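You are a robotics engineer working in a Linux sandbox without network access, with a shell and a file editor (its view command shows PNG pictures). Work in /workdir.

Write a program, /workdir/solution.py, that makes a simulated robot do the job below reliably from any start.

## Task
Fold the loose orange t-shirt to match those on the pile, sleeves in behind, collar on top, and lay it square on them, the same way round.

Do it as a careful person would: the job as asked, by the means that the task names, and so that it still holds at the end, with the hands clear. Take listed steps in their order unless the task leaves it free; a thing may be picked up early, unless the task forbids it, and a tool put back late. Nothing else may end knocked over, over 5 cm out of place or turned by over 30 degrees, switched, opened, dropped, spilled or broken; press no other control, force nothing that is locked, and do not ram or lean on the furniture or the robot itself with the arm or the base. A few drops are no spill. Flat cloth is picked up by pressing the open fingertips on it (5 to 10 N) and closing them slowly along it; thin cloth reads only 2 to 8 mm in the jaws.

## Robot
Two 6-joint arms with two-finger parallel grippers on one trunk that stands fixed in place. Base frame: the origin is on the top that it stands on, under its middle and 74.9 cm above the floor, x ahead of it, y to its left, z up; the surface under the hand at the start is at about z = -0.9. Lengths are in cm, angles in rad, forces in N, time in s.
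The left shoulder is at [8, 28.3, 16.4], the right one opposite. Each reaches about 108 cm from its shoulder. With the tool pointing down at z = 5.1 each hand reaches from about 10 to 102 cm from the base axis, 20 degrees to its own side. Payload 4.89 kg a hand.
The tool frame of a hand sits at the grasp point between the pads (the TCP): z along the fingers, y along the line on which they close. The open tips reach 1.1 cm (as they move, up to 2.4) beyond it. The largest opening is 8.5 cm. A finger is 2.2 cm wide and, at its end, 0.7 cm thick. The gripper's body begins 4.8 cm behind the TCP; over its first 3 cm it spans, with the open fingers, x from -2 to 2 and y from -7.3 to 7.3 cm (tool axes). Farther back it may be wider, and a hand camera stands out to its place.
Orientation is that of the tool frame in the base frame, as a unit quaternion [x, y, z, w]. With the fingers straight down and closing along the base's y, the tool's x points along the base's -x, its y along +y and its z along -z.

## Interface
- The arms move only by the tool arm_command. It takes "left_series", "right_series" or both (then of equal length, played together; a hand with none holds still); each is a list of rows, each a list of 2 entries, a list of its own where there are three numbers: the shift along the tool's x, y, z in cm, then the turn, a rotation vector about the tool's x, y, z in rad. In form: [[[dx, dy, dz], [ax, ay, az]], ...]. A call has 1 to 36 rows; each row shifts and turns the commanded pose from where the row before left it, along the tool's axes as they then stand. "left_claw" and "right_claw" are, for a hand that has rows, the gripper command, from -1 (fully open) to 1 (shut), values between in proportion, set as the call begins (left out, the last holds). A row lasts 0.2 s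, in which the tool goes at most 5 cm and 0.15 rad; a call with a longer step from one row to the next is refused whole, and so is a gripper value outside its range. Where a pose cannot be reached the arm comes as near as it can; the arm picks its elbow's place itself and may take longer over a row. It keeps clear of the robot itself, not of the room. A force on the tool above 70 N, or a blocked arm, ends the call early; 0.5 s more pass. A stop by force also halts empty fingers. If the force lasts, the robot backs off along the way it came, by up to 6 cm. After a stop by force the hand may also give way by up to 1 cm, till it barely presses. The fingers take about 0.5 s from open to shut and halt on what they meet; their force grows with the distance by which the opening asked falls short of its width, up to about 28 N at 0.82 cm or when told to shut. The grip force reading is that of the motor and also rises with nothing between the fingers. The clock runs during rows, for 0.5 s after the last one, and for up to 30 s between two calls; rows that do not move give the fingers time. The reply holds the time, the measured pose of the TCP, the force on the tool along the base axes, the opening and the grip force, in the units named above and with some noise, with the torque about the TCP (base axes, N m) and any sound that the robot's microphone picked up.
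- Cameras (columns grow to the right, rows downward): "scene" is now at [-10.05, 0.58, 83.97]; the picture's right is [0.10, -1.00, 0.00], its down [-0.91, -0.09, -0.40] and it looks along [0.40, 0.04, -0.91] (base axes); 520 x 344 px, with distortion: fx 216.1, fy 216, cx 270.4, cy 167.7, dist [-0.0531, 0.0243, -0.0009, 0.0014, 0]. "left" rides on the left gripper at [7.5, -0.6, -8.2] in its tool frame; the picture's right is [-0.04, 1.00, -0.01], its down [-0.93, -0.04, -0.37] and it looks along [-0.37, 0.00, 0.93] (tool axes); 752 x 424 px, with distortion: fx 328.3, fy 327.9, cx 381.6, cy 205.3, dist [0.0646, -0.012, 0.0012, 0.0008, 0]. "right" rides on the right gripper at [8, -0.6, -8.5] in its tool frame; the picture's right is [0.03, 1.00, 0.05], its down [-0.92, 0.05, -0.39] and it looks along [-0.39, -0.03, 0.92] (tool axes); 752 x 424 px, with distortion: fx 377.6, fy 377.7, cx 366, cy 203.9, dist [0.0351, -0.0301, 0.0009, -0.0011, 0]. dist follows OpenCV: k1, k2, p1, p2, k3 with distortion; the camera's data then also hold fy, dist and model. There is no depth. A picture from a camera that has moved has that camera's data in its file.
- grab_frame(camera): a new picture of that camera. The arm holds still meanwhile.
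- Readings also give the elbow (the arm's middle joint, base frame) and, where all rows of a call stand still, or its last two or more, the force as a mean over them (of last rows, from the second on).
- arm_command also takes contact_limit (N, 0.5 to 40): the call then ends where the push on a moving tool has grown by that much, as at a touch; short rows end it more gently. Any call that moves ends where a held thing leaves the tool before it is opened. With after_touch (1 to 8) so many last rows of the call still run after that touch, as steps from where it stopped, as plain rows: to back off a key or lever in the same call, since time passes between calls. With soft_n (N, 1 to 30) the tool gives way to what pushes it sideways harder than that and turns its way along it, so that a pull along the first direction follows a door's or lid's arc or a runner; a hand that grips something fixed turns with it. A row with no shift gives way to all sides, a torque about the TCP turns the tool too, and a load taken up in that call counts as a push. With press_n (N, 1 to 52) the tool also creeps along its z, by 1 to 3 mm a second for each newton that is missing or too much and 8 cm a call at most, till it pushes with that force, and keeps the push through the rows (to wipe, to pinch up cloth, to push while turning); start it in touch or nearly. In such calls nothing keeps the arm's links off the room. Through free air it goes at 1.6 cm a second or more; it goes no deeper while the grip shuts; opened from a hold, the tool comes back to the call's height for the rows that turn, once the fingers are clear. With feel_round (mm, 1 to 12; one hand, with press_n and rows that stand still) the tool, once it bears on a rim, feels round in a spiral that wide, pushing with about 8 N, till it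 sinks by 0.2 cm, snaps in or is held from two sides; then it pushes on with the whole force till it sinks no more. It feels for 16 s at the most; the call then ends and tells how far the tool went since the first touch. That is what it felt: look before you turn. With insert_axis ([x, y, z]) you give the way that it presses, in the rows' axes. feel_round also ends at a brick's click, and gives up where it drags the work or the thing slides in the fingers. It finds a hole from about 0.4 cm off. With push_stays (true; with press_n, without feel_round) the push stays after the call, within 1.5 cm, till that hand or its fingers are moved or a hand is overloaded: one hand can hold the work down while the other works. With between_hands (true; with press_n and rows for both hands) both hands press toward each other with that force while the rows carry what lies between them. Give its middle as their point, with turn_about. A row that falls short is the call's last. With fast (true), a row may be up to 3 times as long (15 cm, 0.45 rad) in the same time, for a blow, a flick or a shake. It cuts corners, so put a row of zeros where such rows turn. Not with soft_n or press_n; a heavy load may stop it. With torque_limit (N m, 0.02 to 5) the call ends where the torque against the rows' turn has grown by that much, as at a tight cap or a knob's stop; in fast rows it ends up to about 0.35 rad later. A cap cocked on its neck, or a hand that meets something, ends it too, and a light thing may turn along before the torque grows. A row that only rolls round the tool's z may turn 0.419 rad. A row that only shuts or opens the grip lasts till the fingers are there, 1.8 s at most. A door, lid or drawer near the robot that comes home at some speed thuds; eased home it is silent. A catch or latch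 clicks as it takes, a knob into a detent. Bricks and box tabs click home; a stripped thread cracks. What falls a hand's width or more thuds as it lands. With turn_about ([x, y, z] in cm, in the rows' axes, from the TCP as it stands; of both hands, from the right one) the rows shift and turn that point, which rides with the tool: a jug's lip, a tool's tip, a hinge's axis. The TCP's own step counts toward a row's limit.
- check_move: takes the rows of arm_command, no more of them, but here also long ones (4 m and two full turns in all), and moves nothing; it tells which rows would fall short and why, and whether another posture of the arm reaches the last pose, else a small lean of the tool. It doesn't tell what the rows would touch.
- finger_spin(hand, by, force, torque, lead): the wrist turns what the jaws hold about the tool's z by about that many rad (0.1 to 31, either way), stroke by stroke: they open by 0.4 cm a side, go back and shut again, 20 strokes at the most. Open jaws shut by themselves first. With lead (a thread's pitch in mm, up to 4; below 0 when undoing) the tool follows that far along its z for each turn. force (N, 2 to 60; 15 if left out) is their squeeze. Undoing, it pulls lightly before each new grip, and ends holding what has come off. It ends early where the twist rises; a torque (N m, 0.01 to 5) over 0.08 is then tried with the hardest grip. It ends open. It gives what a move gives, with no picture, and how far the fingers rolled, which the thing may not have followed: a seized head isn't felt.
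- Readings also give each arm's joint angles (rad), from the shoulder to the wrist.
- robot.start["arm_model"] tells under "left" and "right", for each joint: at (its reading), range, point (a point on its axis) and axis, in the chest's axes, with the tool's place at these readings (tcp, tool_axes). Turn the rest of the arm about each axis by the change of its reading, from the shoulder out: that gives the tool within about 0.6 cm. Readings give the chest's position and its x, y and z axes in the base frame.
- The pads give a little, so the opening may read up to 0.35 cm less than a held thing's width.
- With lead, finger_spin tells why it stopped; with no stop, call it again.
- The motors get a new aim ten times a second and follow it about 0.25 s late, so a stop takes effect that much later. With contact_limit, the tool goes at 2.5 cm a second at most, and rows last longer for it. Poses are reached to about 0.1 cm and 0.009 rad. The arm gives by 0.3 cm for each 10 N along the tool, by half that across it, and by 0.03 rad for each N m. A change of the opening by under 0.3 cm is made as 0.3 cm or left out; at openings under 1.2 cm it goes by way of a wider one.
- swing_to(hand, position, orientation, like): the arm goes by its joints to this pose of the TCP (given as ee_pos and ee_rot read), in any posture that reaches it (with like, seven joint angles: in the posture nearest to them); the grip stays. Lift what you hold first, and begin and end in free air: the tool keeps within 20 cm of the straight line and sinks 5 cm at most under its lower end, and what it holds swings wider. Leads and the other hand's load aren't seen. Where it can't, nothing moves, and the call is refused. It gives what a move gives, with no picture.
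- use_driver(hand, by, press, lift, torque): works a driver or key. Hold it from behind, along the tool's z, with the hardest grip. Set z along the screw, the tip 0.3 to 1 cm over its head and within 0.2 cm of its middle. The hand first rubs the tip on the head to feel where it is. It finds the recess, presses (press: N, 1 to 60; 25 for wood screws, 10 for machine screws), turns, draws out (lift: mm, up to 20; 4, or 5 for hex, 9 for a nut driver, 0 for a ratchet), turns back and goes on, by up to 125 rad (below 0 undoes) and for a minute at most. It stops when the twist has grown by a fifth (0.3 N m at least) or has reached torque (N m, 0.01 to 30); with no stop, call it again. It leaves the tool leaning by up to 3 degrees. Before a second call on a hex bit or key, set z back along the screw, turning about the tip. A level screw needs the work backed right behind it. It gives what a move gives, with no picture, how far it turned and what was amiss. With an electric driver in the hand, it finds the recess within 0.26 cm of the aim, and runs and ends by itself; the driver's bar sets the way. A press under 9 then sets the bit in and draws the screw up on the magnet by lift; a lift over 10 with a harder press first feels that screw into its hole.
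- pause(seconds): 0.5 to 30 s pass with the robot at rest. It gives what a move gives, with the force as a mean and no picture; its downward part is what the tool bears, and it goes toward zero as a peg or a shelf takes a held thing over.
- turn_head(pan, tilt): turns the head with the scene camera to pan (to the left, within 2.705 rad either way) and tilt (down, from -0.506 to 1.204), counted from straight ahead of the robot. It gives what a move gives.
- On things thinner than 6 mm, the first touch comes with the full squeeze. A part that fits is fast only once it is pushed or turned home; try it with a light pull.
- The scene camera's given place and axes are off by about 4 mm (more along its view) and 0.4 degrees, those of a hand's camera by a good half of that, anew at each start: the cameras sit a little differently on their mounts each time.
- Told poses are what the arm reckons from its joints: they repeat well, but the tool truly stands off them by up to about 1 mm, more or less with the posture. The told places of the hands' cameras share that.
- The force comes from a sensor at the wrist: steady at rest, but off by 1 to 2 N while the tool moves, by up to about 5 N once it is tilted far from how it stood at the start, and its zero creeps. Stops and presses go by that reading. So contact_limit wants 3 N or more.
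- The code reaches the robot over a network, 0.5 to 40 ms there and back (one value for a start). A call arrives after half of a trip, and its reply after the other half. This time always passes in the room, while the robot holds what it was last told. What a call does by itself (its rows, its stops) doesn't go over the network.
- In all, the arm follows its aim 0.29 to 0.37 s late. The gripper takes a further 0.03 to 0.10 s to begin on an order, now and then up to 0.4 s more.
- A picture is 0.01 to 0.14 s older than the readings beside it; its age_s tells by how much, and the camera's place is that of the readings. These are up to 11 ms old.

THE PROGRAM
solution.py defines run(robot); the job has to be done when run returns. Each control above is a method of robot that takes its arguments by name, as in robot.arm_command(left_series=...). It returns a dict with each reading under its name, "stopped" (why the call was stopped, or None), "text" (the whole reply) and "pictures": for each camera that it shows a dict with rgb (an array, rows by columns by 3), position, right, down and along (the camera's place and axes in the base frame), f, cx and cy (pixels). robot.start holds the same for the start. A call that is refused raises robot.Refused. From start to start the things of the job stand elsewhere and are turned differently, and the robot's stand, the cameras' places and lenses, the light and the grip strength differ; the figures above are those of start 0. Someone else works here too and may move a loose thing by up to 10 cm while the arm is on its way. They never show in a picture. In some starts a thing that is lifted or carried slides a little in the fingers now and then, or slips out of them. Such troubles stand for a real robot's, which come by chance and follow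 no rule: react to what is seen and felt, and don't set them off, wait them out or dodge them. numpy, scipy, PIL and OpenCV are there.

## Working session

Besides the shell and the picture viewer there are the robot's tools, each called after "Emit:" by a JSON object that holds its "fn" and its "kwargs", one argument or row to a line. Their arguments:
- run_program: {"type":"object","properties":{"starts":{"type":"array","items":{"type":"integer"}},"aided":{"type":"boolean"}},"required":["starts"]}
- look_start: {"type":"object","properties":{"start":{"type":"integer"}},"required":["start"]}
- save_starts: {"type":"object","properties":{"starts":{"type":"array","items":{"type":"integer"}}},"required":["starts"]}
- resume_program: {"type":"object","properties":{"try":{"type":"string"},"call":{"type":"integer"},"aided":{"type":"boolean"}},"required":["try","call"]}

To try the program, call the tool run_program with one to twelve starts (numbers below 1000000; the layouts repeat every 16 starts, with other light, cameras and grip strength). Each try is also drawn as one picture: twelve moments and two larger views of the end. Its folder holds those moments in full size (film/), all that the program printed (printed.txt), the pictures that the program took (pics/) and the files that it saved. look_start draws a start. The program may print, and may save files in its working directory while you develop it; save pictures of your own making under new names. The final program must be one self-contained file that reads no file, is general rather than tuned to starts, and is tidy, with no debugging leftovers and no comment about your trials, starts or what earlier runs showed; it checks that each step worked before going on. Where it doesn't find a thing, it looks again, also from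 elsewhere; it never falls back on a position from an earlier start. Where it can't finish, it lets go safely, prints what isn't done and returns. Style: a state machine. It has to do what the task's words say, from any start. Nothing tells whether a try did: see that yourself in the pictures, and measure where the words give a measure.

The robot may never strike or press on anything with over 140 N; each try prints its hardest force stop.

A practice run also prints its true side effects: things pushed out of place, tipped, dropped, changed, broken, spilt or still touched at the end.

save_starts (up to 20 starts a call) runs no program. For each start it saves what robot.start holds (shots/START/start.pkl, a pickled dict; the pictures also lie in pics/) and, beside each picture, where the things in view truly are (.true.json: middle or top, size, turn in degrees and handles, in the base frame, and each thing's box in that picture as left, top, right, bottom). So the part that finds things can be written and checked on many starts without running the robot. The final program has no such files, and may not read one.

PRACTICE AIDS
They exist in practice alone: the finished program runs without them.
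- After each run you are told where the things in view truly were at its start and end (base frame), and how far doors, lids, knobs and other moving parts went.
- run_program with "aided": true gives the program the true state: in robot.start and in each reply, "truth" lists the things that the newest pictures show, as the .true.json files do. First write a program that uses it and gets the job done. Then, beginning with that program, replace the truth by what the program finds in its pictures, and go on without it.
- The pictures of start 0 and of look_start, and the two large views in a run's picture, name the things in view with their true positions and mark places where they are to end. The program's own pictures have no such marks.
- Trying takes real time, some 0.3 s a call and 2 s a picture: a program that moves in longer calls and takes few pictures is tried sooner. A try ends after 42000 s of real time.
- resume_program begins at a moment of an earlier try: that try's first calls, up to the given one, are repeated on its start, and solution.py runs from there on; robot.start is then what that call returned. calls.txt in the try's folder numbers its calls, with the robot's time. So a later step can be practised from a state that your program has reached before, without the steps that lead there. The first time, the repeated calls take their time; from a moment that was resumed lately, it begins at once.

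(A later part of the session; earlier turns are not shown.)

View /workdir/pics/all0.png

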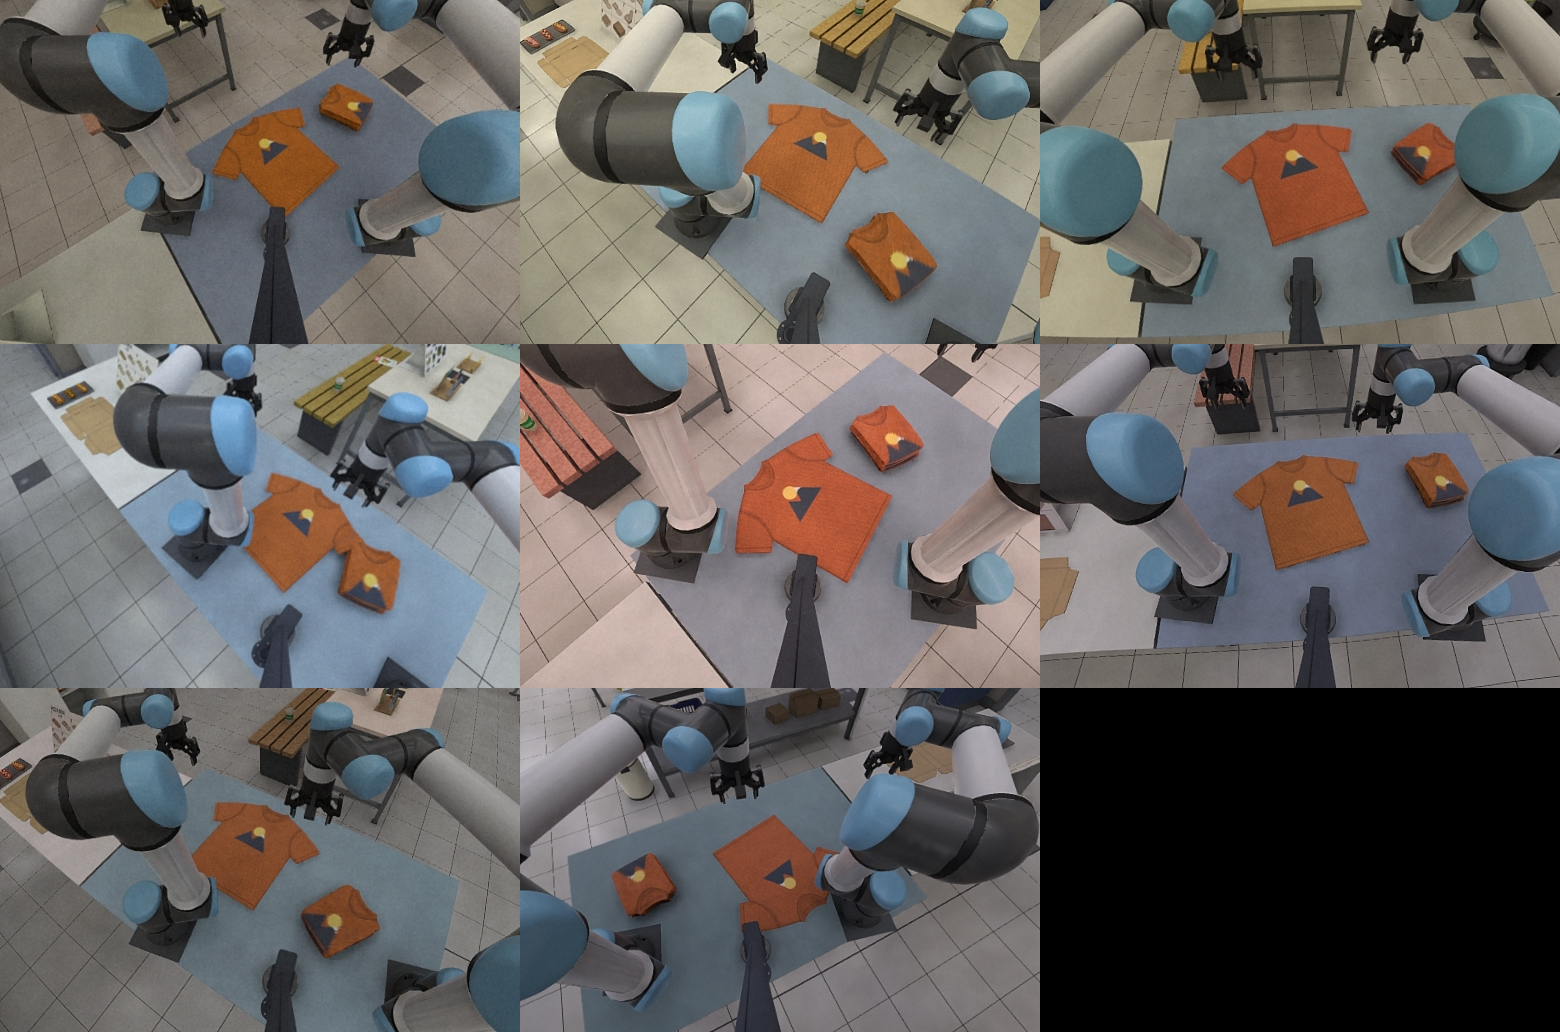

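View /workdir/pics/all1.png

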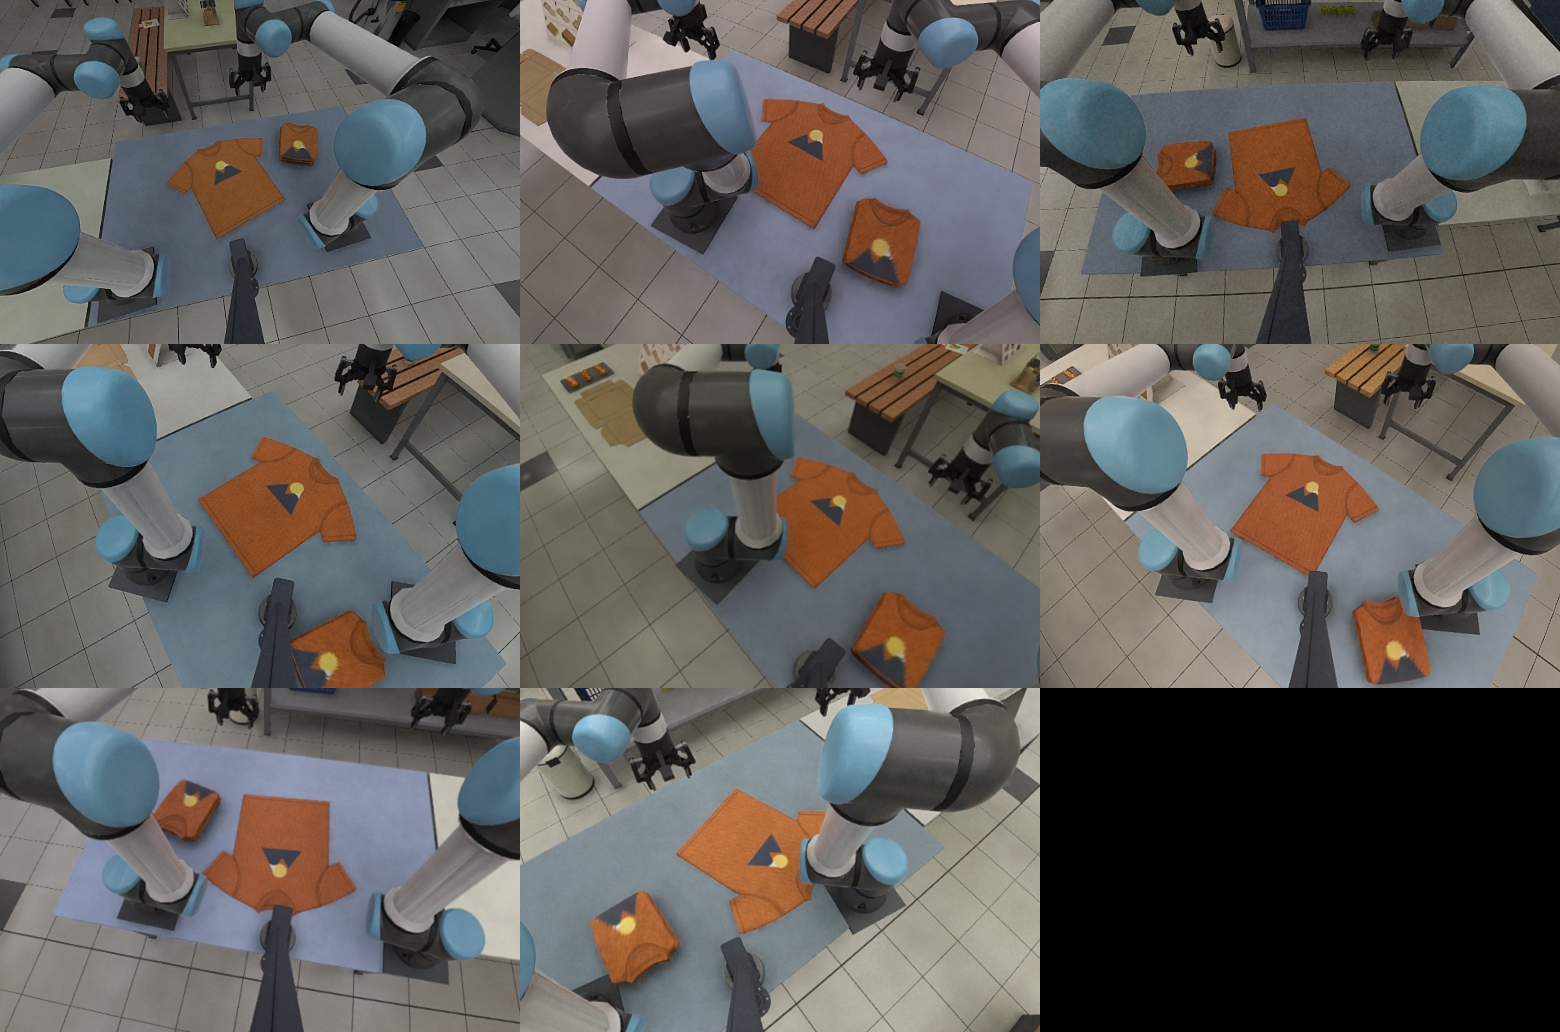

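```bash
cd /workdir; mkdir -p dev; cat > dev/util.py <<'E'
import numpy as np, cv2, json, pickle
from PIL import Image
def load(path):
    d=json.load(open(path[:-4]+'.json'))
    d={k:(np.array(v) if isinstance(v,list) else v) for k,v in d.items()}
    d['rgb']=np.array(Image.open(path).convert('RGB'));return d
def project(p,P):
    P=np.asarray(P,float)-p['position']
    z=P@p['along'];x=P@p['right']/z;y=P@p['down']/z
    k1,k2,p1,p2,k3=p['dist'];r=x*x+y*y;g=1+k1*r+k2*r*r+k3*r**3
    u=p['f']*(x*g+2*p1*x*y+p2*(r+2*x*x))+p['cx'];v=p['fy']*(y*g+p1*(r+2*y*y)+2*p2*x*y)+p['cy']
    bad=(z<1)|(r>2.6)
    return np.where(bad,-99,u),np.where(bad,-99,v)
def top(p,z,x0=-15,x1=85,y0=-65,y1=65,s=8):
    X,Y=np.meshgrid(np.arange(x1,x0,-1/s),np.arange(y1,y0,-1/s),indexing='ij')
    u,v=project(p,np.stack([X,Y,X*0+z],-1))
    return cv2.remap(p['rgb'],u.astype('f4'),v.astype('f4'),cv2.INTER_CUBIC)
def grid(im,x0=-15,x1=85,y0=-65,y1=65,s=8,step=10):
    im=im.copy()
    for x in range(int(np.ceil(x0/step))*step,int(x1)+1,step):
        r=int((x1-x)*s);im[r:r+1,::4]=255;cv2.putText(im,str(x),(0,r),0,.4,(255,255,0))
    for y in range(int(np.ceil(y0/step))*step,int(y1)+1,step):
        c=int((y1-y)*s);im[::4,c:c+1]=255;cv2.putText(im,str(y),(c,10),0,.4,(255,255,0))
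    return im
E
python3 -c "
import sys;sys.path.insert(0,'dev')
from util import *
ims=[]
for s in range(16):
    d=pickle.load(open(f'shots/{s}/start.pkl','rb'))
    t=json.load(open(f'shots/{s}/pics/000_scene.true.json'))['things']
    z=t[0]['neck'][2]
    kw=dict(x0=-35,x1=90,y0=-75,y1=75,s=3)
    im=grid(top(d['pictures']['scene'],z,**kw),step=20,**kw)
    for c in t[0]['own_corners']+[t[0]['neck']]:
        cv2.circle(im,(int((75-c[1])*3),int((90-c[0])*3)),2,(0,255,0),-1)
    cv2.putText(im,str(s),(30,40),0,1,(255,0,0),2)
    ims.append(im)
    print(s,d['pictures']['scene']['position'],d['pictures']['scene']['f'],d['pictures']['left']['f'],d['pictures']['right']['f'],d['arm_model']['left']['point'][0],d['arm_model']['right']['point'][0],d['chest position'],d['head pan, tilt'])
Image.fromarray(np.vstack([np.hstack(ims[4*i:4*i+4]) for i in range(4)])).save('pics/tops.png')
"; python3 -c "import mujoco" ; python3 -c "import numba"; which gcc g++ cc clang; python3 -c "import matplotlib"; free -g
```

```text
0 [-10.05   0.58  83.97] 216.1 328.3 377.6 [6.0, 42.0, 0.0] [6.0, -42.0, 0.0] [-0.01, -0.01, 16.39] [0.098, 1.155]
1 [-10.2    3.61  84.75] 281.4 305.5 377.3 [6.0, 42.0, 0.0] [6.0, -42.0, 0.0] [-0.0, -0.01, 16.38] [0.557, 1.031]
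2 [-9.48  0.   84.45] 273.3 323.7 386.6 [6.0, 42.0, 0.0] [6.0, -42.0, 0.0] [0.01, -0.0, 16.4] [0.0, 1.079]
3 [-10.82   4.3   84.66] 237.8 322.0 357.0 [6.0, 42.0, 0.0] [6.0, -42.0, 0.0] [-0.01, -0.01, 16.42] [0.693, 1.045]
4 [-10.6    0.85  83.58] 276.9 367.8 344.1 [6.0, 42.0, 0.0] [6.0, -42.0, 0.0] [-0.01, 0.0, 16.41] [0.157, 1.222]
5 [-9.45  0.48 84.49] 262.4 366.9 320.0 [6.0, 42.0, 0.0] [6.0, -42.0, 0.0] [0.01, -0.01, 16.39] [0.073, 1.072]
6 [-9.32  2.01 84.9 ] 257.2 357.2 330.5 [6.0, 42.0, 0.0] [6.0, -42.0, 0.0] [-0.01, -0.0, 16.39] [0.291, 1.009]
7 [-9.77 -1.35 84.31] 232.4 322.6 330.9 [6.0, 42.0, 0.0] [6.0, -42.0, 0.0] [-0.01, -0.01, 16.41] [-0.213, 1.1]
8 [-9.63 -1.81 84.55] 208.6 389.5 375.0 [6.0, 42.0, 0.0] [6.0, -42.0, 0.0] [0.0, 0.02, 16.4] [-0.276, 1.063]
9 [-10.07   2.94  84.55] 287.7 304.9 341.5 [6.0, 42.0, 0.0] [6.0, -42.0, 0.0] [-0.01, 0.02, 16.4] [0.461, 1.061]
10 [-10.05  -0.66  83.97] 240.4 390.2 315.5 [6.0, 42.0, 0.0] [6.0, -42.0, 0.0] [-0.01, 0.0, 16.39] [-0.112, 1.154]
11 [-9.92  1.34 84.18] 282.9 343.8 306.8 [6.0, 42.0, 0.0] [6.0, -42.0, 0.0] [0.0, 0.0, 16.41] [0.218, 1.121]
12 [-10.65   4.59  84.99] 288.1 356.8 312.6 [6.0, 42.0, 0.0] [6.0, -42.0, 0.0] [0.0, 0.01, 16.41] [0.71, 0.998]
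13 [-9.83  0.75 84.16] 254.9 344.1 340.1 [6.0, 42.0, 0.0] [6.0, -42.0, 0.0] [-0.01, 0.01, 16.39] [0.12, 1.122]
14 [-10.2    1.14  83.91] 265.3 357.3 376.6 [6.0, 42.0, 0.0] [6.0, -42.0, 0.0] [0.02, -0.02, 16.39] [0.194, 1.164]
15 [-10.26  -2.84  84.34] 289.1 354.4 343.1 [6.0, 42.0, 0.0] [6.0, -42.0, 0.0] [-0.01, -0.01, 16.39] [-0.459, 1.094]
               total        used        free      shared  buff/cache   available
Mem:               3           0           3           0           0           3
Swap:              0           0           0Traceback (most recent call last):
  File "<string>", line 1, in <module>
    import numba
ModuleNotFoundError: No module named 'numba'
which: no gcc in (/usr/local/sbin:/usr/local/bin:/usr/sbin:/usr/bin:/sbin:/bin)
which: no g++ in (/usr/local/sbin:/usr/local/bin:/usr/sbin:/usr/bin:/sbin:/bin)
which: no cc in (/usr/local/sbin:/usr/local/bin:/usr/sbin:/usr/bin:/sbin:/bin)
which: no clang in (/usr/local/sbin:/usr/local/bin:/usr/sbin:/usr/bin:/sbin:/bin)
Traceback (most recent call last):
  File "<string>", line 1, in <module>
    import matplotlib
ModuleNotFoundError: No module named 'matplotlib'
```

View /workdir/pics/tops.png

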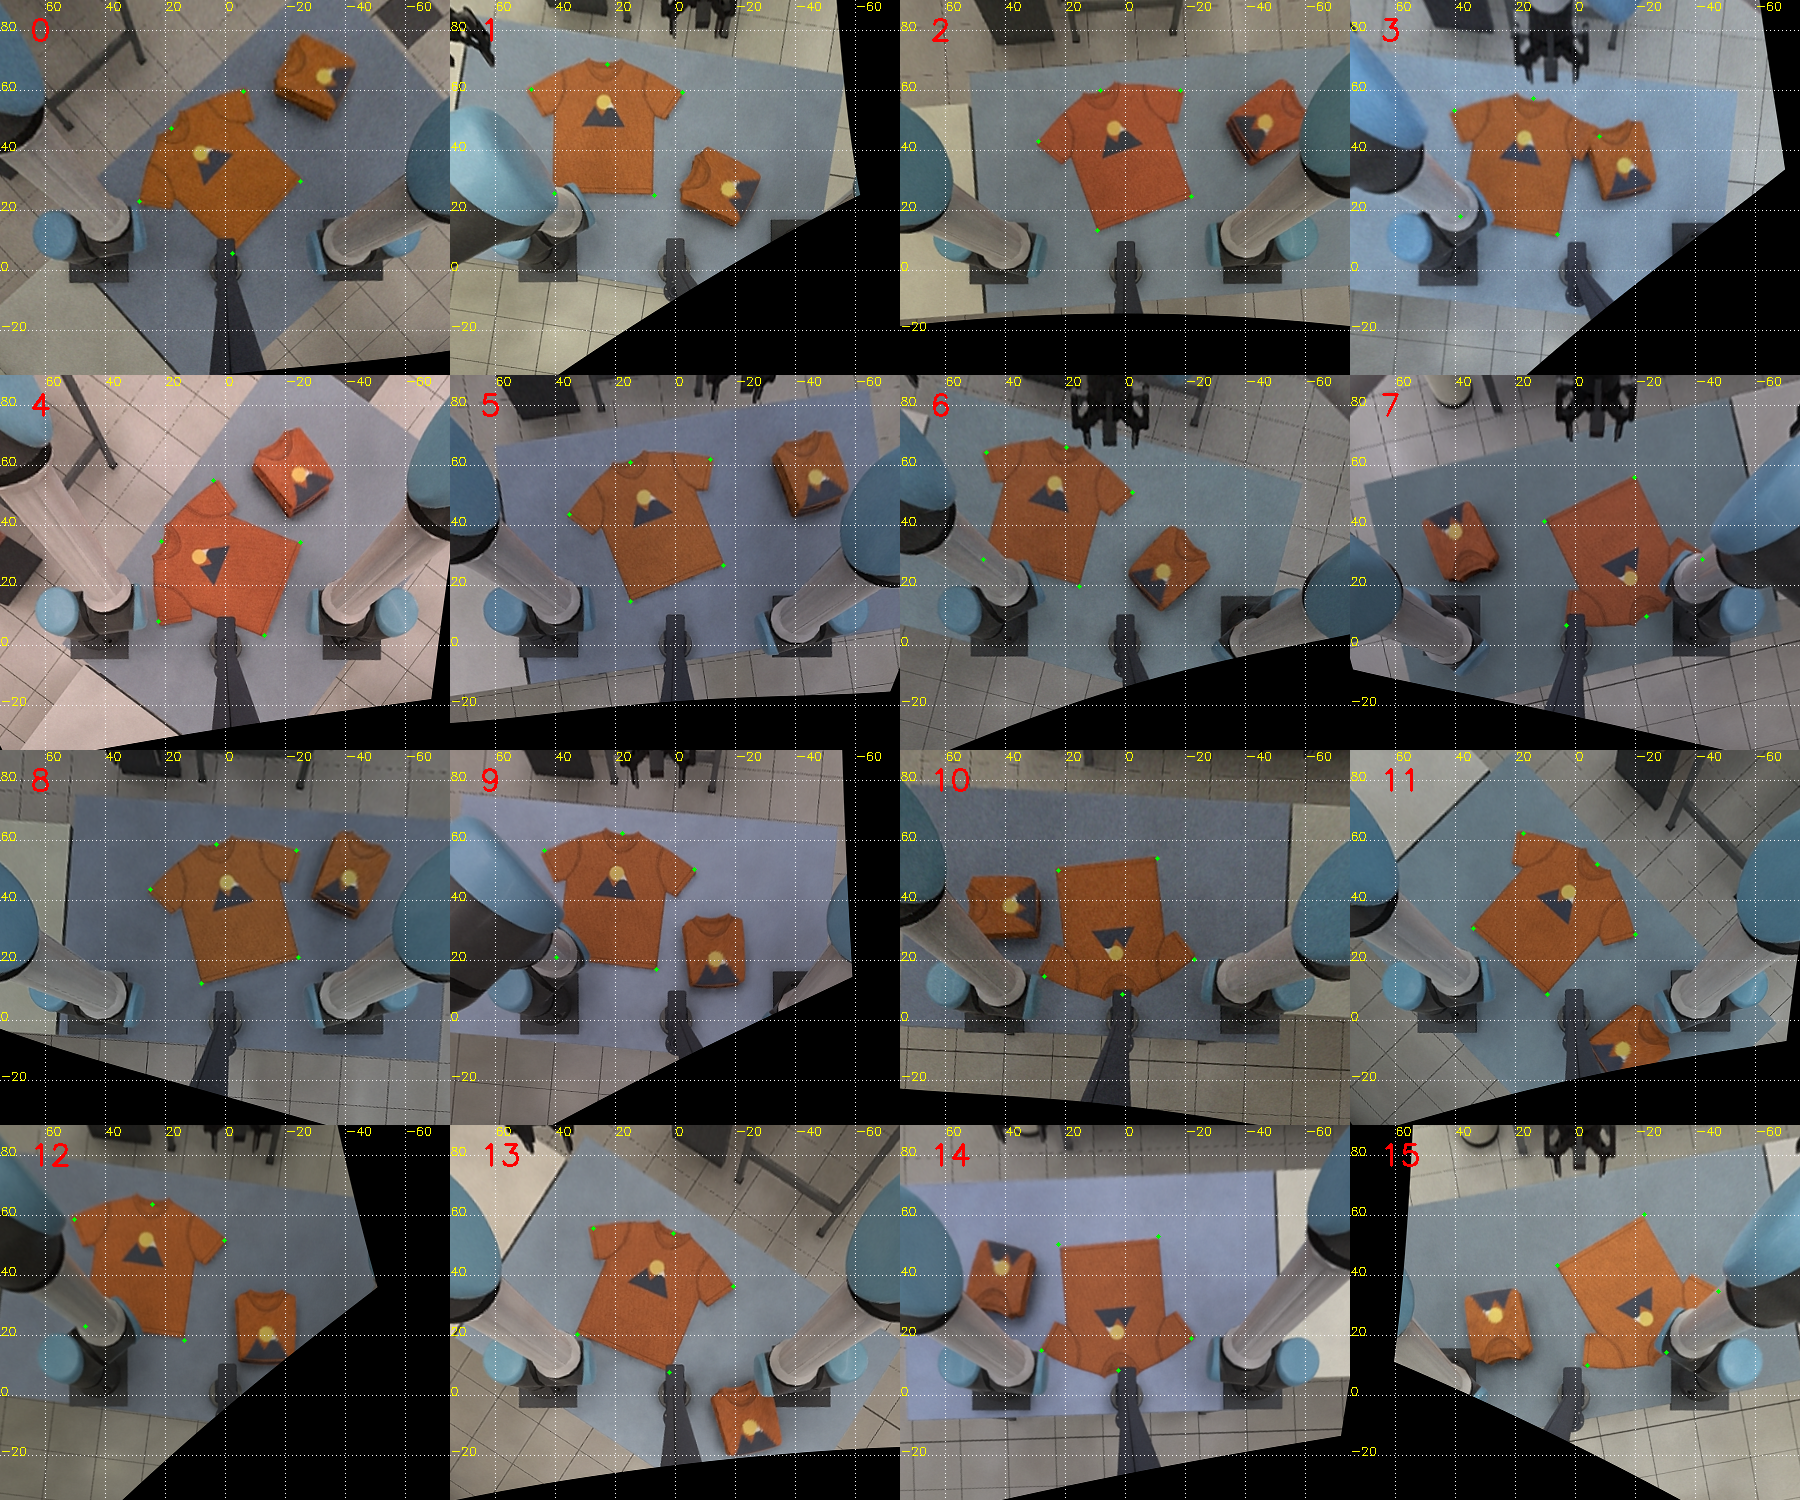

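```bash
cd /workdir; python3 -c "import mujoco,scipy,cv2,numpy;print(mujoco.__version__,scipy.__version__,cv2.__version__,numpy.__version__)"
cat > dev/base.py <<'E'
import time, pickle
import numpy as np, cv2
from scipy.spatial.transform import Rotation as Rot, Slerp
HANDS=('left','right')
def down(yaw,tilt=0.0,tilt_dir=0.0):
    """yaw 0: closes along base y, camera toward base -x. tilt: fingers lean so that they point toward tilt_dir"""
    R=Rot.from_euler('z',yaw)*Rot.from_quat([0,1,0,0])
    ax=np.array([np.sin(tilt_dir),-np.cos(tilt_dir),0])
    return Rot.from_rotvec(ax*tilt)*R
class Bot:
    def __init__(s,robot):
        s.r=robot; s.last=robot.start; s.cmd={}; s.n=0; s.t0=time.time()
        for h in HANDS: s.sync(h)
    def sync(s,h): s.cmd[h]=(s.pos(h),Rot.from_quat(s.last[h+'_ee_rot']))
    def pos(s,h): return np.array(s.last[h+'_ee_pos'],float)
    def log(s,tag=''):
        l=s.last
        print(f"[{time.time()-s.t0:.0f}s t={l['t']}] {tag} stopped={l['stopped']}",*[f"\n    {h[0]} {l[h+'_ee_pos']} cmd {np.round(s.cmd[h][0],2)} F{l[h+'_force']} w{l[h+'_gripper_width']} g{l[h+'_gripper_force']}" for h in HANDS],list(l.get('pictures',{})),flush=True)
    def play(s,paths,claw={},tag='',**kw):
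        n=max(len(p) for p in paths.values())
        for i in range(0,n,36):
            a=dict(kw)
            for h,path in paths.items():
                path=list(path)+[path[-1]]*(n-len(path)); p,R=s.cmd[h]; rows=[]
                for q,Q in path[i:i+36]:
                    rows.append([R.inv().apply(q-p).tolist(),(R.inv()*Q).as_rotvec().tolist()]); p,R=np.array(q,float),Q
                a[h+'_series']=rows; s.cmd[h]=(p,R)
                if h in claw: a[h+'_claw']=float(claw[h])
            s.last=s.r.arm_command(**a)
            if s.last['stopped'] or 'press_n' in kw:
                for h in paths: s.sync(h)
            s.log(tag)
            if s.last['stopped']: break
        return s.last
    def go(s,goals,step=4.0,turn=0.13,hold=0,**kw):
        n=1
        goals={h:(np.array(q,float),Q if Q is not None else s.cmd[h][1]) for h,(q,Q) in goals.items()}
        for h,(q,Q) in goals.items():
            p,R=s.cmd[h]; n=max(n,int(np.ceil(np.linalg.norm(q-p)/step)),int(np.ceil((R.inv()*Q).magnitude()/turn)))
        paths={}
        for h,(q,Q) in goals.items():
            p,R=s.cmd[h]; v=(R.inv()*Q).as_rotvec()
            paths[h]=[(p+(q-p)*k/n,R*Rot.from_rotvec(v*k/n)) for k in range(1,n+1)]+[(q,Q)]*hold
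        return s.play(paths,**kw)
    def stay(s,hands,n=1,**kw): return s.play({h:[s.cmd[h]]*n for h in hands},**kw)
    def pic(s,c):
        r=s.r.grab_frame(camera=c); print(f'[{time.time()-s.t0:.0f}s] pic',c,[t for t in r.get('truth',[]) if t['name']=='orange t-shirt'] if isinstance(r.get('truth'),list) else r.get('truth')); s.lastpic=r
        return r['pictures'][c]
def claw_for(w): return 1-2*w/8.5
def look_pose(eye,target,up=(0,0,1)):
    """tool pose that puts the hand camera at eye looking at target"""
    eye=np.array(eye,float);a=np.array(target,float)-eye;a/=np.linalg.norm(a)
    r=np.cross(a,up);r/=np.linalg.norm(r);d=np.cross(a,r)
    C=np.array([[0,1,0],[-.925,0,-.38],[-.38,0,.925]]).T
    R=Rot.from_matrix(np.array([r,d,a]).T@C.T)
    return eye-R.apply([7.7,-.6,-8.3]),R
E
cat > dev/e1.py <<'E'
def run(robot):
    b=Bot(robot)
    T=robot.start['truth']; print(T)
    if isinstance(T,dict): T=T['things']
    sh=[t for t in T if t['name']=='orange t-shirt'][0]; pile=[t for t in T if t['name']!='orange t-shirt'][0]
    c=np.array(sh['own_corners']); o=(c[0]+c[1])/2; v=np.array(sh['neck'])-o; v[2]=0; v/=np.linalg.norm(v); u=np.array([v[1],-v[0],0])
    yaw=np.arctan2(v[1],v[0]); Z=np.array([0,0,1.])
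    P=lambda a,l,z=0:o+a*u+l*v+z*Z
    pc=np.array(pile['centre'])
    b.go({'left':look_pose(P(0,22,48),P(0,22.01,0),-v),'right':look_pose(pc+Z*28,pc,(-1,0,0))})
    print(b.last['text'])
    b.pic('left');b.pic('right')
    b.go({'left':(P(-9,40,3),down(yaw)),'right':look_pose(P(25,35,22),P(-9,40,2))})
    b.pic('left')
    b.go({'left':(P(-9,40,-1),None)},step=.4,contact_limit=4,claw={'left':claw_for(5)},tag='touch')
    print(b.last['text'])
    b.pic('right')
    b.stay(['left'],4,press_n=7,tag='press')
    print(b.last['text'])
    for w in (4,3,2,1,0):
        b.stay(['left'],2,press_n=7,claw={'left':claw_for(w)},tag='close')
    print(b.last['text'])
    b.pic('right');b.pic('left')
    b.go({'left':(P(-9,40,8),down(yaw))},step=1.5)
    b.pic('right');b.pic('left')
    b.go({'left':(P(-9,35,22),down(yaw))},step=2)
    b.pic('right');b.pic('left');b.pic('scene')
E
cat dev/base.py dev/e1.py > solution.py
```

```text
3.10.0 1.16.1 4.12.0 2.3.5
```

Emit:
{"fn": "run_program", "kwargs": {
  "starts": [5],
  "aided": true
}}

```text
start 5: the program ran to its end; ended at 24 s after 22 calls; force stops 0; side effects: returned tee is still touched; picture: runs/003_start5/film.png
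truly, at the start (base frame, cm): orange t-shirt middle [42.0, 7.7, -0.5], its own corners (two of the hem, then the upper outer ends) [[14.4, 14.8, -0.6], [26.4, -16.2, -0.5], [61.7, -11.7, -0.4], [43.5, 35.3, -0.5]], the middle of its top edge [60.9, 15.0, -0.6], 100% lying open; folded orange t-shirt middle [54.4, -43.0, 4.2]; folded orange t-shirt middle [54.3, -42.4, 2.2]; folded orange t-shirt middle [53.9, -43.2, 0.2]
truly, at the end (base frame, cm): orange t-shirt middle [43.0, 11.5, 4.7], its own corners (two of the hem, then the upper outer ends) [[18.8, 18.4, -0.6], [32.4, -11.5, -0.5], [64.8, 7.2, -0.5], [47.7, 17.8, 4.9]], the middle of its top edge [52.8, 22.3, 11.7], 65% lying open; folded orange t-shirt middle [54.3, -42.4, 2.2]; folded orange t-shirt middle [54.4, -43.0, 4.2]; folded orange t-shirt middle [53.9, -43.2, 0.2]
': 1.5, 'own_corners': [[14.8, 15.1, -0.6], [27.7, -15.7, -0.5], [62.7, -9.4, -0.5], [45.7, 34.1, -0.5]], 'lies_open': 1.0, 'neck': [60.4, 17.2, -0.6]}]
[118s] pic left [{'name': 'orange t-shirt', 'centre': [42.5, 8.5, -0.5], 'corners': [[62.7, -9.4, -0.5], [44.5, 34.6, -0.4], [14.8, 15.1, -0.6], [27.7, -15.7, -0.5]], 'top_z': 1.5, 'own_corners': [[14.8, 15.1, -0.6], [27.7, -15.7, -0.5], [62.7, -9.4, -0.5], [45.7, 34.1, -0.5]], 'lies_open': 1.0, 'neck': [60.4, 17.2, -0.6]}]
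[130s t=21.3]  stopped=None 
    l [54.41, 22.17, 7.12] cmd [54.44 22.15  7.45] F[0.2, -0.4, -0.3] w0.36 g24.3 
    r [61.02, -4.28, 12.72] cmd [61.06 -4.24 12.69] F[3.1, -1.0, -5.6] w8.52 g0.1 []
[131s] pic right [{'name': 'orange t-shirt', 'centre': [43.0, 8.9, 0.2], 'corners': [[63.4, -7.9, -0.5], [46.3, 33.2, -0.5], [15.6, 15.8, -0.6], [28.4, -15.0, -0.5]], 'top_z': 6.8, 'own_corners': [[15.6, 15.8, -0.6], [28.4, -15.0, -0.5], [63.4, -7.9, -0.5], [47.4, 32.7, -0.5]], 'lies_open': 0.95, 'neck': [59.9, 18.4, 0.7]}]
[131s] pic left [{'name': 'orange t-shirt', 'centre': [43.0, 8.9, 0.2], 'corners': [[63.4, -7.9, -0.5], [46.3, 33.2, -0.5], [15.6, 15.8, -0.6], [28.4, -15.0, -0.5]], 'top_z': 6.8, 'own_corners': [[15.6, 15.8, -0.6], [28.4, -15.0, -0.5], [63.4, -7.9, -0.5], [47.4, 32.7, -0.5]], 'lies_open': 0.95, 'neck': [59.9, 18.4, 0.7]}]
[148s t=23.6]  stopped=None 
    l [49.73, 20.29, 21.09] cmd [49.78 20.34 21.45] F[-0.2, -0.2, -1.0] w0.36 g24.9 
    r [61.02, -4.28, 12.72] cmd [61.06 -4.24 12.69] F[3.2, -1.3, -5.6] w8.52 g0.0 []
[149s] pic right [{'name': 'orange t-shirt', 'centre': [43.0, 11.5, 4.7], 'corners': [[65.0, 6.0, -0.5], [54.0, 23.7, 6.6], [18.8, 18.4, -0.6], [32.4, -11.5, -0.5]], 'top_z': 20.5, 'own_corners': [[18.8, 18.4, -0.6], [32.4, -11.5, -0.5], [64.8, 7.2, -0.5], [47.6, 17.9, 4.9]], 'lies_open': 0.65, 'neck': [52.8, 22.3, 11.7]}]
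[150s] pic left [{'name': 'orange t-shirt', 'centre': [43.0, 11.5, 4.7], 'corners': [[65.0, 6.0, -0.5], [54.0, 23.7, 6.6], [18.8, 18.4, -0.6], [32.4, -11.5, -0.5]], 'top_z': 20.5, 'own_corners': [[18.8, 18.4, -0.6], [32.4, -11.5, -0.5], [64.8, 7.2, -0.5], [47.7, 17.9, 4.9]], 'lies_open': 0.65, 'neck': [52.8, 22.3, 11.7]}]
[151s] pic scene [{'name': 'orange t-shirt', 'centre': [43.0, 11.5, 4.7], 'corners': [[65.0, 6.0, -0.5], [54.0, 23.7, 6.6], [18.8, 18.4, -0.6], [32.4, -11.5, -0.5]], 'top_z': 20.5, 'own_corners': [[18.8, 18.4, -0.6], [32.4, -11.5, -0.5], [64.8, 7.2, -0.5], [47.7, 17.8, 4.9]], 'lies_open': 0.65, 'neck': [52.8, 22.3, 11.7]}]
```

```bash
cd /workdir; cut -c1-220 runs/003_start5/printed.txt | head -190; ls runs/003_start5 runs/003_start5/*/; cat runs/003_start5/calls.txt | cut -c1-200
cat > dev/mont.py <<'E'
import sys,glob
from PIL import Image,ImageDraw
out=sys.argv[1];cols=int(sys.argv[2]);w=int(sys.argv[3]);fs=sys.argv[4:]
ims=[Image.open(f).convert('RGB') for f in fs]
h=max(int(i.height*w/i.width) for i in ims[:1])
W=Image.new('RGB',(cols*w,h*((len(ims)+cols-1)//cols)))
for k,(i,f) in enumerate(zip(ims,fs)):
    s=min(w/i.width,h/i.height);i=i.resize((int(i.width*s),int(i.height*s)),Image.LANCZOS)
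    ImageDraw.Draw(i).text((3,3),'/'.join(f.split('/')[1::2])[:-4],fill=(255,255,0))
    W.paste(i,(w*(k%cols),h*(k//cols)))
W.save(out)
E
python3 dev/mont.py pics/m.png 3 600 runs/003_start5/pics/*[1-9]*_*.png
```

```text
[{'name': 'orange t-shirt', 'centre': [42.0, 7.7, -0.5], 'corners': [[61.7, -11.7, -0.4], [43.5, 35.3, -0.5], [14.4, 14.8, -0.6], [26.4, -16.2, -0.5]], 'top_z': 0.1, 'own_corners': [[14.4, 14.8, -0.6], [26.4, -16.2, -0.5
[2s t=2.3]  stopped=None 
    l [44.4, 9.29, 36.87] cmd [44.4   9.25 36.85] F[0.8, 0.6, -0.4] w8.52 g0.1 
    r [58.34, -42.46, 21.62] cmd [ 58.37 -42.4   21.6 ] F[0.2, -0.3, -0.4] w8.52 g0.1 []
t: 2.3
left_ee_pos: [44.4, 9.29, 36.87]
left_ee_rot: [-0.179, 0.965, -0.034, -0.19]
left_force: [0.8, 0.6, -0.4]
left_torque: [-0.11, 0.12, 0.04]
left_gripper_width: 8.52
left_gripper_force: 0.1
left_joint angles: [0.316, 0.124, 0.0, 1.353, 1.168, 1.332, 0.646]
left_elbow: [10.81, 39.69, 58.6]
right_ee_pos: [58.34, -42.46, 21.62]
right_ee_rot: [0.001, 0.981, 0.0, -0.193]
right_force: [0.2, -0.3, -0.4]
right_torque: [0.06, 0.04, -0.03]
right_gripper_width: 8.52
right_gripper_force: 0.1
right_joint angles: [-0.229, 0.3, 0.0, 1.51, 1.431, 1.655, -0.209]
right_elbow: [18.4, -44.21, 57.03]
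left joints allow a turn about the tool's z of: [3.665, -2.269]
right joints allow a turn about the tool's z of: [3.142, -2.793]
chest position: [0.01, -0.01, 16.39]
chest axes: [[1.0, -0.0001, 0.0], [0.0001, 1.0, 0.0], [0.0, 0.0, 1.0]]
head pan, tilt: [0.073, 1.072]
[3s] pic left [{'name': 'orange t-shirt', 'centre': [42.0, 7.7, -0.5], 'corners': [[61.7, -11.7, -0.4], [43.5, 35.3, -0.5], [14.4, 14.8, -0.6], [26.4, -16.2, -0.5]], 'top_z': 0.1, 'own_corners': [[14.4, 14.8, -0.6], [26.
[4s] pic right [{'name': 'orange t-shirt', 'centre': [42.0, 7.7, -0.5], 'corners': [[61.7, -11.7, -0.4], [43.5, 35.3, -0.5], [14.4, 14.8, -0.6], [26.4, -16.2, -0.5]], 'top_z': 0.1, 'own_corners': [[14.4, 14.8, -0.6], [26
[6s t=5.6]  stopped=None 
    l [54.39, 22.24, 2.45] cmd [54.44 22.15  2.45] F[0.0, -0.2, 0.0] w8.52 g0.0 
    r [61.02, -4.28, 12.72] cmd [61.06 -4.24 12.69] F[2.7, -1.4, -5.5] w8.52 g0.2 []
[7s] pic left [{'name': 'orange t-shirt', 'centre': [42.0, 7.7, -0.5], 'corners': [[61.7, -11.7, -0.4], [43.5, 35.3, -0.5], [14.4, 14.8, -0.6], [26.4, -16.2, -0.5]], 'top_z': 0.1, 'own_corners': [[14.4, 14.8, -0.6], [26.
[13s t=7.1] touch stopped=stopped in row 5 (left hand): the force on the tool changed by as much as was asked; the commanded pose now lies on the row's line, as far along as the tool got 
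    l [54.44, 22.24, 1.56] cmd [54.44 22.24  1.56] F[0.2, 0.2, 2.2] w5.03 g0.7 
    r [61.02, -4.29, 12.72] cmd [61.06 -4.24 12.69] F[3.0, -1.2, -5.6] w8.52 g0.1 []
t: 7.1
left_ee_pos: [54.44, 22.24, 1.56]
left_ee_rot: [-0.181, 0.983, 0.0, -0.001]
left_force: [0.2, 0.2, 2.2]
left_torque: [-0.06, 0.08, 0.0]
left_gripper_width: 5.03
left_gripper_force: 0.7
left_joint angles: [0.129, 0.375, 0.0, 2.073, 2.449, 1.571, 0.492]
left_elbow: [21.4, 39.3, 55.88]
right_ee_pos: [61.02, -4.29, 12.72]
right_ee_rot: [0.469, 0.589, 0.411, -0.514]
right_force: [3.0, -1.2, -5.6]
right_torque: [0.78, 0.18, 0.37]
right_gripper_width: 8.52
right_gripper_force: 0.1
right_joint angles: [0.016, 0.649, 0.0, 1.642, 1.297, 0.248, 0.559]
right_elbow: [31.71, -40.9, 50.18]
left joints allow a turn about the tool's z of: [3.491, -2.443]
chest position: [0.01, -0.01, 16.39]
chest axes: [[1.0, 0.0, 0.0], [0.0, 1.0, 0.0], [0.0, 0.0, 1.0]]
head pan, tilt: [0.073, 1.072]
stopped in row 5 (left hand): the force on the tool changed by as much as was asked; the commanded pose now lies on the row's line, as far along as the tool got
[14s] pic right [{'name': 'orange t-shirt', 'centre': [42.0, 7.7, -0.5], 'corners': [[61.7, -11.7, -0.4], [43.6, 35.3, -0.5], [14.4, 14.8, -0.6], [26.4, -16.2, -0.5]], 'top_z': 0.1, 'own_corners': [[14.4, 14.8, -0.6], [2
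[27s t=8.6] press stopped=None 
    l [54.45, 22.23, 1.52] cmd [54.45 22.23  1.52] F[-1.3, 0.4, 6.1] w5.08 g1.4 
    r [61.02, -4.29, 12.73] cmd [61.06 -4.24 12.69] F[3.1, -1.1, -5.7] w8.52 g0.0 []
t: 8.6
left_ee_pos: [54.45, 22.23, 1.52]
left_ee_rot: [-0.181, 0.983, 0.0, 0.0]
left_force: [-1.3, 0.4, 6.1]
left_mean force: [-0.86, 0.29, 5.41]
left_torque: [-0.04, 0.06, 0.0]
left_gripper_width: 5.08
left_gripper_force: 1.4
left_joint angles: [0.129, 0.377, 0.0, 2.073, 2.45, 1.571, 0.492]
left_elbow: [21.4, 39.3, 55.88]
right_ee_pos: [61.02, -4.29, 12.73]
right_ee_rot: [0.469, 0.589, 0.411, -0.514]
right_force: [3.1, -1.1, -5.7]
right_mean force: [3.13, -1.18, -5.52]
right_torque: [0.8, 0.19, 0.37]
right_gripper_width: 8.52
right_gripper_force: 0.0
right_joint angles: [0.016, 0.649, 0.0, 1.642, 1.297, 0.248, 0.559]
right_elbow: [31.71, -40.9, 50.18]
left joints allow a turn about the tool's z of: [3.491, -2.443]
chest position: [0.01, -0.01, 16.39]
chest axes: [[1.0, 0.0, 0.0001], [0.0, 1.0, 0.0], [-0.0001, 0.0, 1.0]]
head pan, tilt: [0.073, 1.072]
[38s t=10.0] close stopped=None 
    l [54.48, 22.22, 1.68] cmd [54.48 22.22  1.68] F[0.4, 0.2, 7.6] w3.96 g2.8 
    r [61.02, -4.29, 12.73] cmd [61.06 -4.24 12.69] F[2.9, -1.2, -5.4] w8.52 g0.0 []
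[49s t=11.3] close stopped=None 
    l [54.48, 22.23, 1.79] cmd [54.48 22.23  1.79] F[0.7, -1.3, 7.2] w2.99 g0.8 
    r [61.02, -4.29, 12.73] cmd [61.06 -4.24 12.69] F[3.1, -1.2, -5.5] w8.52 g0.1 []
[60s t=12.5] close stopped=None 
    l [54.54, 22.21, 1.84] cmd [54.54 22.21  1.84] F[0.4, 0.1, 7.3] w2.04 g1.3 
    r [61.02, -4.29, 12.73] cmd [61.06 -4.24 12.69] F[3.1, -1.4, -5.4] w8.52 g0.1 []
[72s t=14.0] close stopped=None 
    l [54.5, 22.2, 1.86] cmd [54.5  22.2   1.86] F[0.7, 0.1, 6.7] w0.71 g2.8 
    r [61.02, -4.29, 12.73] cmd [61.06 -4.24 12.69] F[3.0, -1.0, -5.5] w8.52 g0.0 []
[117s t=19.8] close stopped=None 
    l [54.5, 22.2, 1.86] cmd [54.5  22.2   1.86] F[0.8, -0.3, 6.5] w0.71 g3.3 
    r [61.02, -4.29, 12.73] cmd [61.06 -4.24 12.69] F[3.0, -1.3, -5.6] w8.52 g0.0 []
t: 19.8
left_ee_pos: [54.5, 22.2, 1.86]
left_ee_rot: [-0.185, 0.983, -0.002, 0.002]
left_force: [0.8, -0.3, 6.5]
left_mean force: [0.54, -0.02, 6.73]
left_torque: [0.04, 0.04, 0.0]
left_gripper_width: 0.71
left_gripper_force: 3.3
left_joint angles: [0.127, 0.368, 0.0, 2.075, 2.449, 1.569, 0.501]
left_elbow: [21.09, 39.39, 56.01]
right_ee_pos: [61.02, -4.29, 12.73]
right_ee_rot: [0.469, 0.589, 0.411, -0.514]
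right_force: [3.0, -1.3, -5.6]
right_mean force: [3.06, -1.2, -5.49]
right_torque: [0.8, 0.18, 0.35]
right_gripper_width: 8.52
right_gripper_force: 0.0
right_joint angles: [0.016, 0.649, 0.0, 1.642, 1.297, 0.248, 0.559]
right_elbow: [31.71, -40.9, 50.18]
left joints allow a turn about the tool's z of: [3.491, -2.443]
chest position: [0.01, -0.01, 16.39]
chest axes: [[1.0, 0.0, 0.0001], [0.0, 1.0, 0.0001], [-0.0001, -0.0001, 1.0]]
head pan, tilt: [0.073, 1.072]
[117s] pic right [{'name': 'orange t-shirt', 'centre': [42.5, 8.5, -0.5], 'corners': [[62.7, -9.4, -0.5], [44.5, 34.6, -0.4], [14.8, 15.1, -0.6], [27.7, -15.7, -0.5]], 'top_z': 1.5, 'own_corners': [[14.8, 15.1, -0.6], [2
[118s] pic left [{'name': 'orange t-shirt', 'centre': [42.5, 8.5, -0.5], 'corners': [[62.7, -9.4, -0.5], [44.5, 34.6, -0.4], [14.8, 15.1, -0.6], [27.7, -15.7, -0.5]], 'top_z': 1.5, 'own_corners': [[14.8, 15.1, -0.6], [27
[130s t=21.3]  stopped=None 
    l [54.41, 22.17, 7.12] cmd [54.44 22.15  7.45] F[0.2, -0.4, -0.3] w0.36 g24.3 
    r [61.02, -4.28, 12.72] cmd [61.06 -4.24 12.69] F[3.1, -1.0, -5.6] w8.52 g0.1 []
[131s] pic right [{'name': 'orange t-shirt', 'centre': [43.0, 8.9, 0.2], 'corners': [[63.4, -7.9, -0.5], [46.3, 33.2, -0.5], [15.6, 15.8, -0.6], [28.4, -15.0, -0.5]], 'top_z': 6.8, 'own_corners': [[15.6, 15.8, -0.6], [28
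[131s] pic left [{'name': 'orange t-shirt', 'centre': [43.0, 8.9, 0.2], 'corners': [[63.4, -7.9, -0.5], [46.3, 33.2, -0.5], [15.6, 15.8, -0.6], [28.4, -15.0, -0.5]], 'top_z': 6.8, 'own_corners': [[15.6, 15.8, -0.6], [28.
[148s t=23.6]  stopped=None 
    l [49.73, 20.29, 21.09] cmd [49.78 20.34 21.45] F[-0.2, -0.2, -1.0] w0.36 g24.9 
    r [61.02, -4.28, 12.72] cmd [61.06 -4.24 12.69] F[3.2, -1.3, -5.6] w8.52 g0.0 []
[149s] pic right [{'name': 'orange t-shirt', 'centre': [43.0, 11.5, 4.7], 'corners': [[65.0, 6.0, -0.5], [54.0, 23.7, 6.6], [18.8, 18.4, -0.6], [32.4, -11.5, -0.5]], 'top_z': 20.5, 'own_corners': [[18.8, 18.4, -0.6], [32
[150s] pic left [{'name': 'orange t-shirt', 'centre': [43.0, 11.5, 4.7], 'corners': [[65.0, 6.0, -0.5], [54.0, 23.7, 6.6], [18.8, 18.4, -0.6], [32.4, -11.5, -0.5]], 'top_z': 20.5, 'own_corners': [[18.8, 18.4, -0.6], [32.
[151s] pic scene [{'name': 'orange t-shirt', 'centre': [43.0, 11.5, 4.7], 'corners': [[65.0, 6.0, -0.5], [54.0, 23.7, 6.6], [18.8, 18.4, -0.6], [32.4, -11.5, -0.5]], 'top_z': 20.5, 'own_corners': [[18.8, 18.4, -0.6], [32
runs/003_start5:
calls.txt
film
film.png
pics
printed.txt
solution.py

runs/003_start5/film/:
00_0s.png
01_0s.png
02_6s.png
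03_6s.png
04_11s.png
05_11s.png
06_20s.png
07_20s.png
08_24s.png
09_24s.png
10_24s.png
11_24s.png

runs/003_start5/pics/:
000_left.json
000_left.png
000_right.json
000_right.png
000_scene.json
000_scene.png
002_left.json
002_left.png
003_right.json
003_right.png
006_left.json
006_left.png
008_right.json
008_right.png
017_right.json
017_right.png
018_left.json
018_left.png
020_right.json
020_right.png
021_left.json
021_left.png
023_right.json
023_right.png
024_left.json
024_left.png
025_scene.json
025_scene.png
1 2.3 s arm_command
2 2.3 s grab_frame
3 2.3 s grab_frame
4 5.6 s arm_command
5 5.6 s grab_frame
6 7.1 s arm_command
7 7.1 s grab_frame
8 8.6 s arm_command
9 10.0 s arm_command
10 11.3 s arm_command
11 12.5 s arm_command
12 14.0 s arm_command
13 19.8 s arm_command
14 19.8 s grab_frame
15 19.9 s grab_frame
16 21.3 s arm_command
17 21.3 s grab_frame
18 21.3 s grab_frame
19 23.6 s arm_command
20 23.6 s grab_frame
21 23.6 s grab_frame
22 23.6 s grab_frame
```

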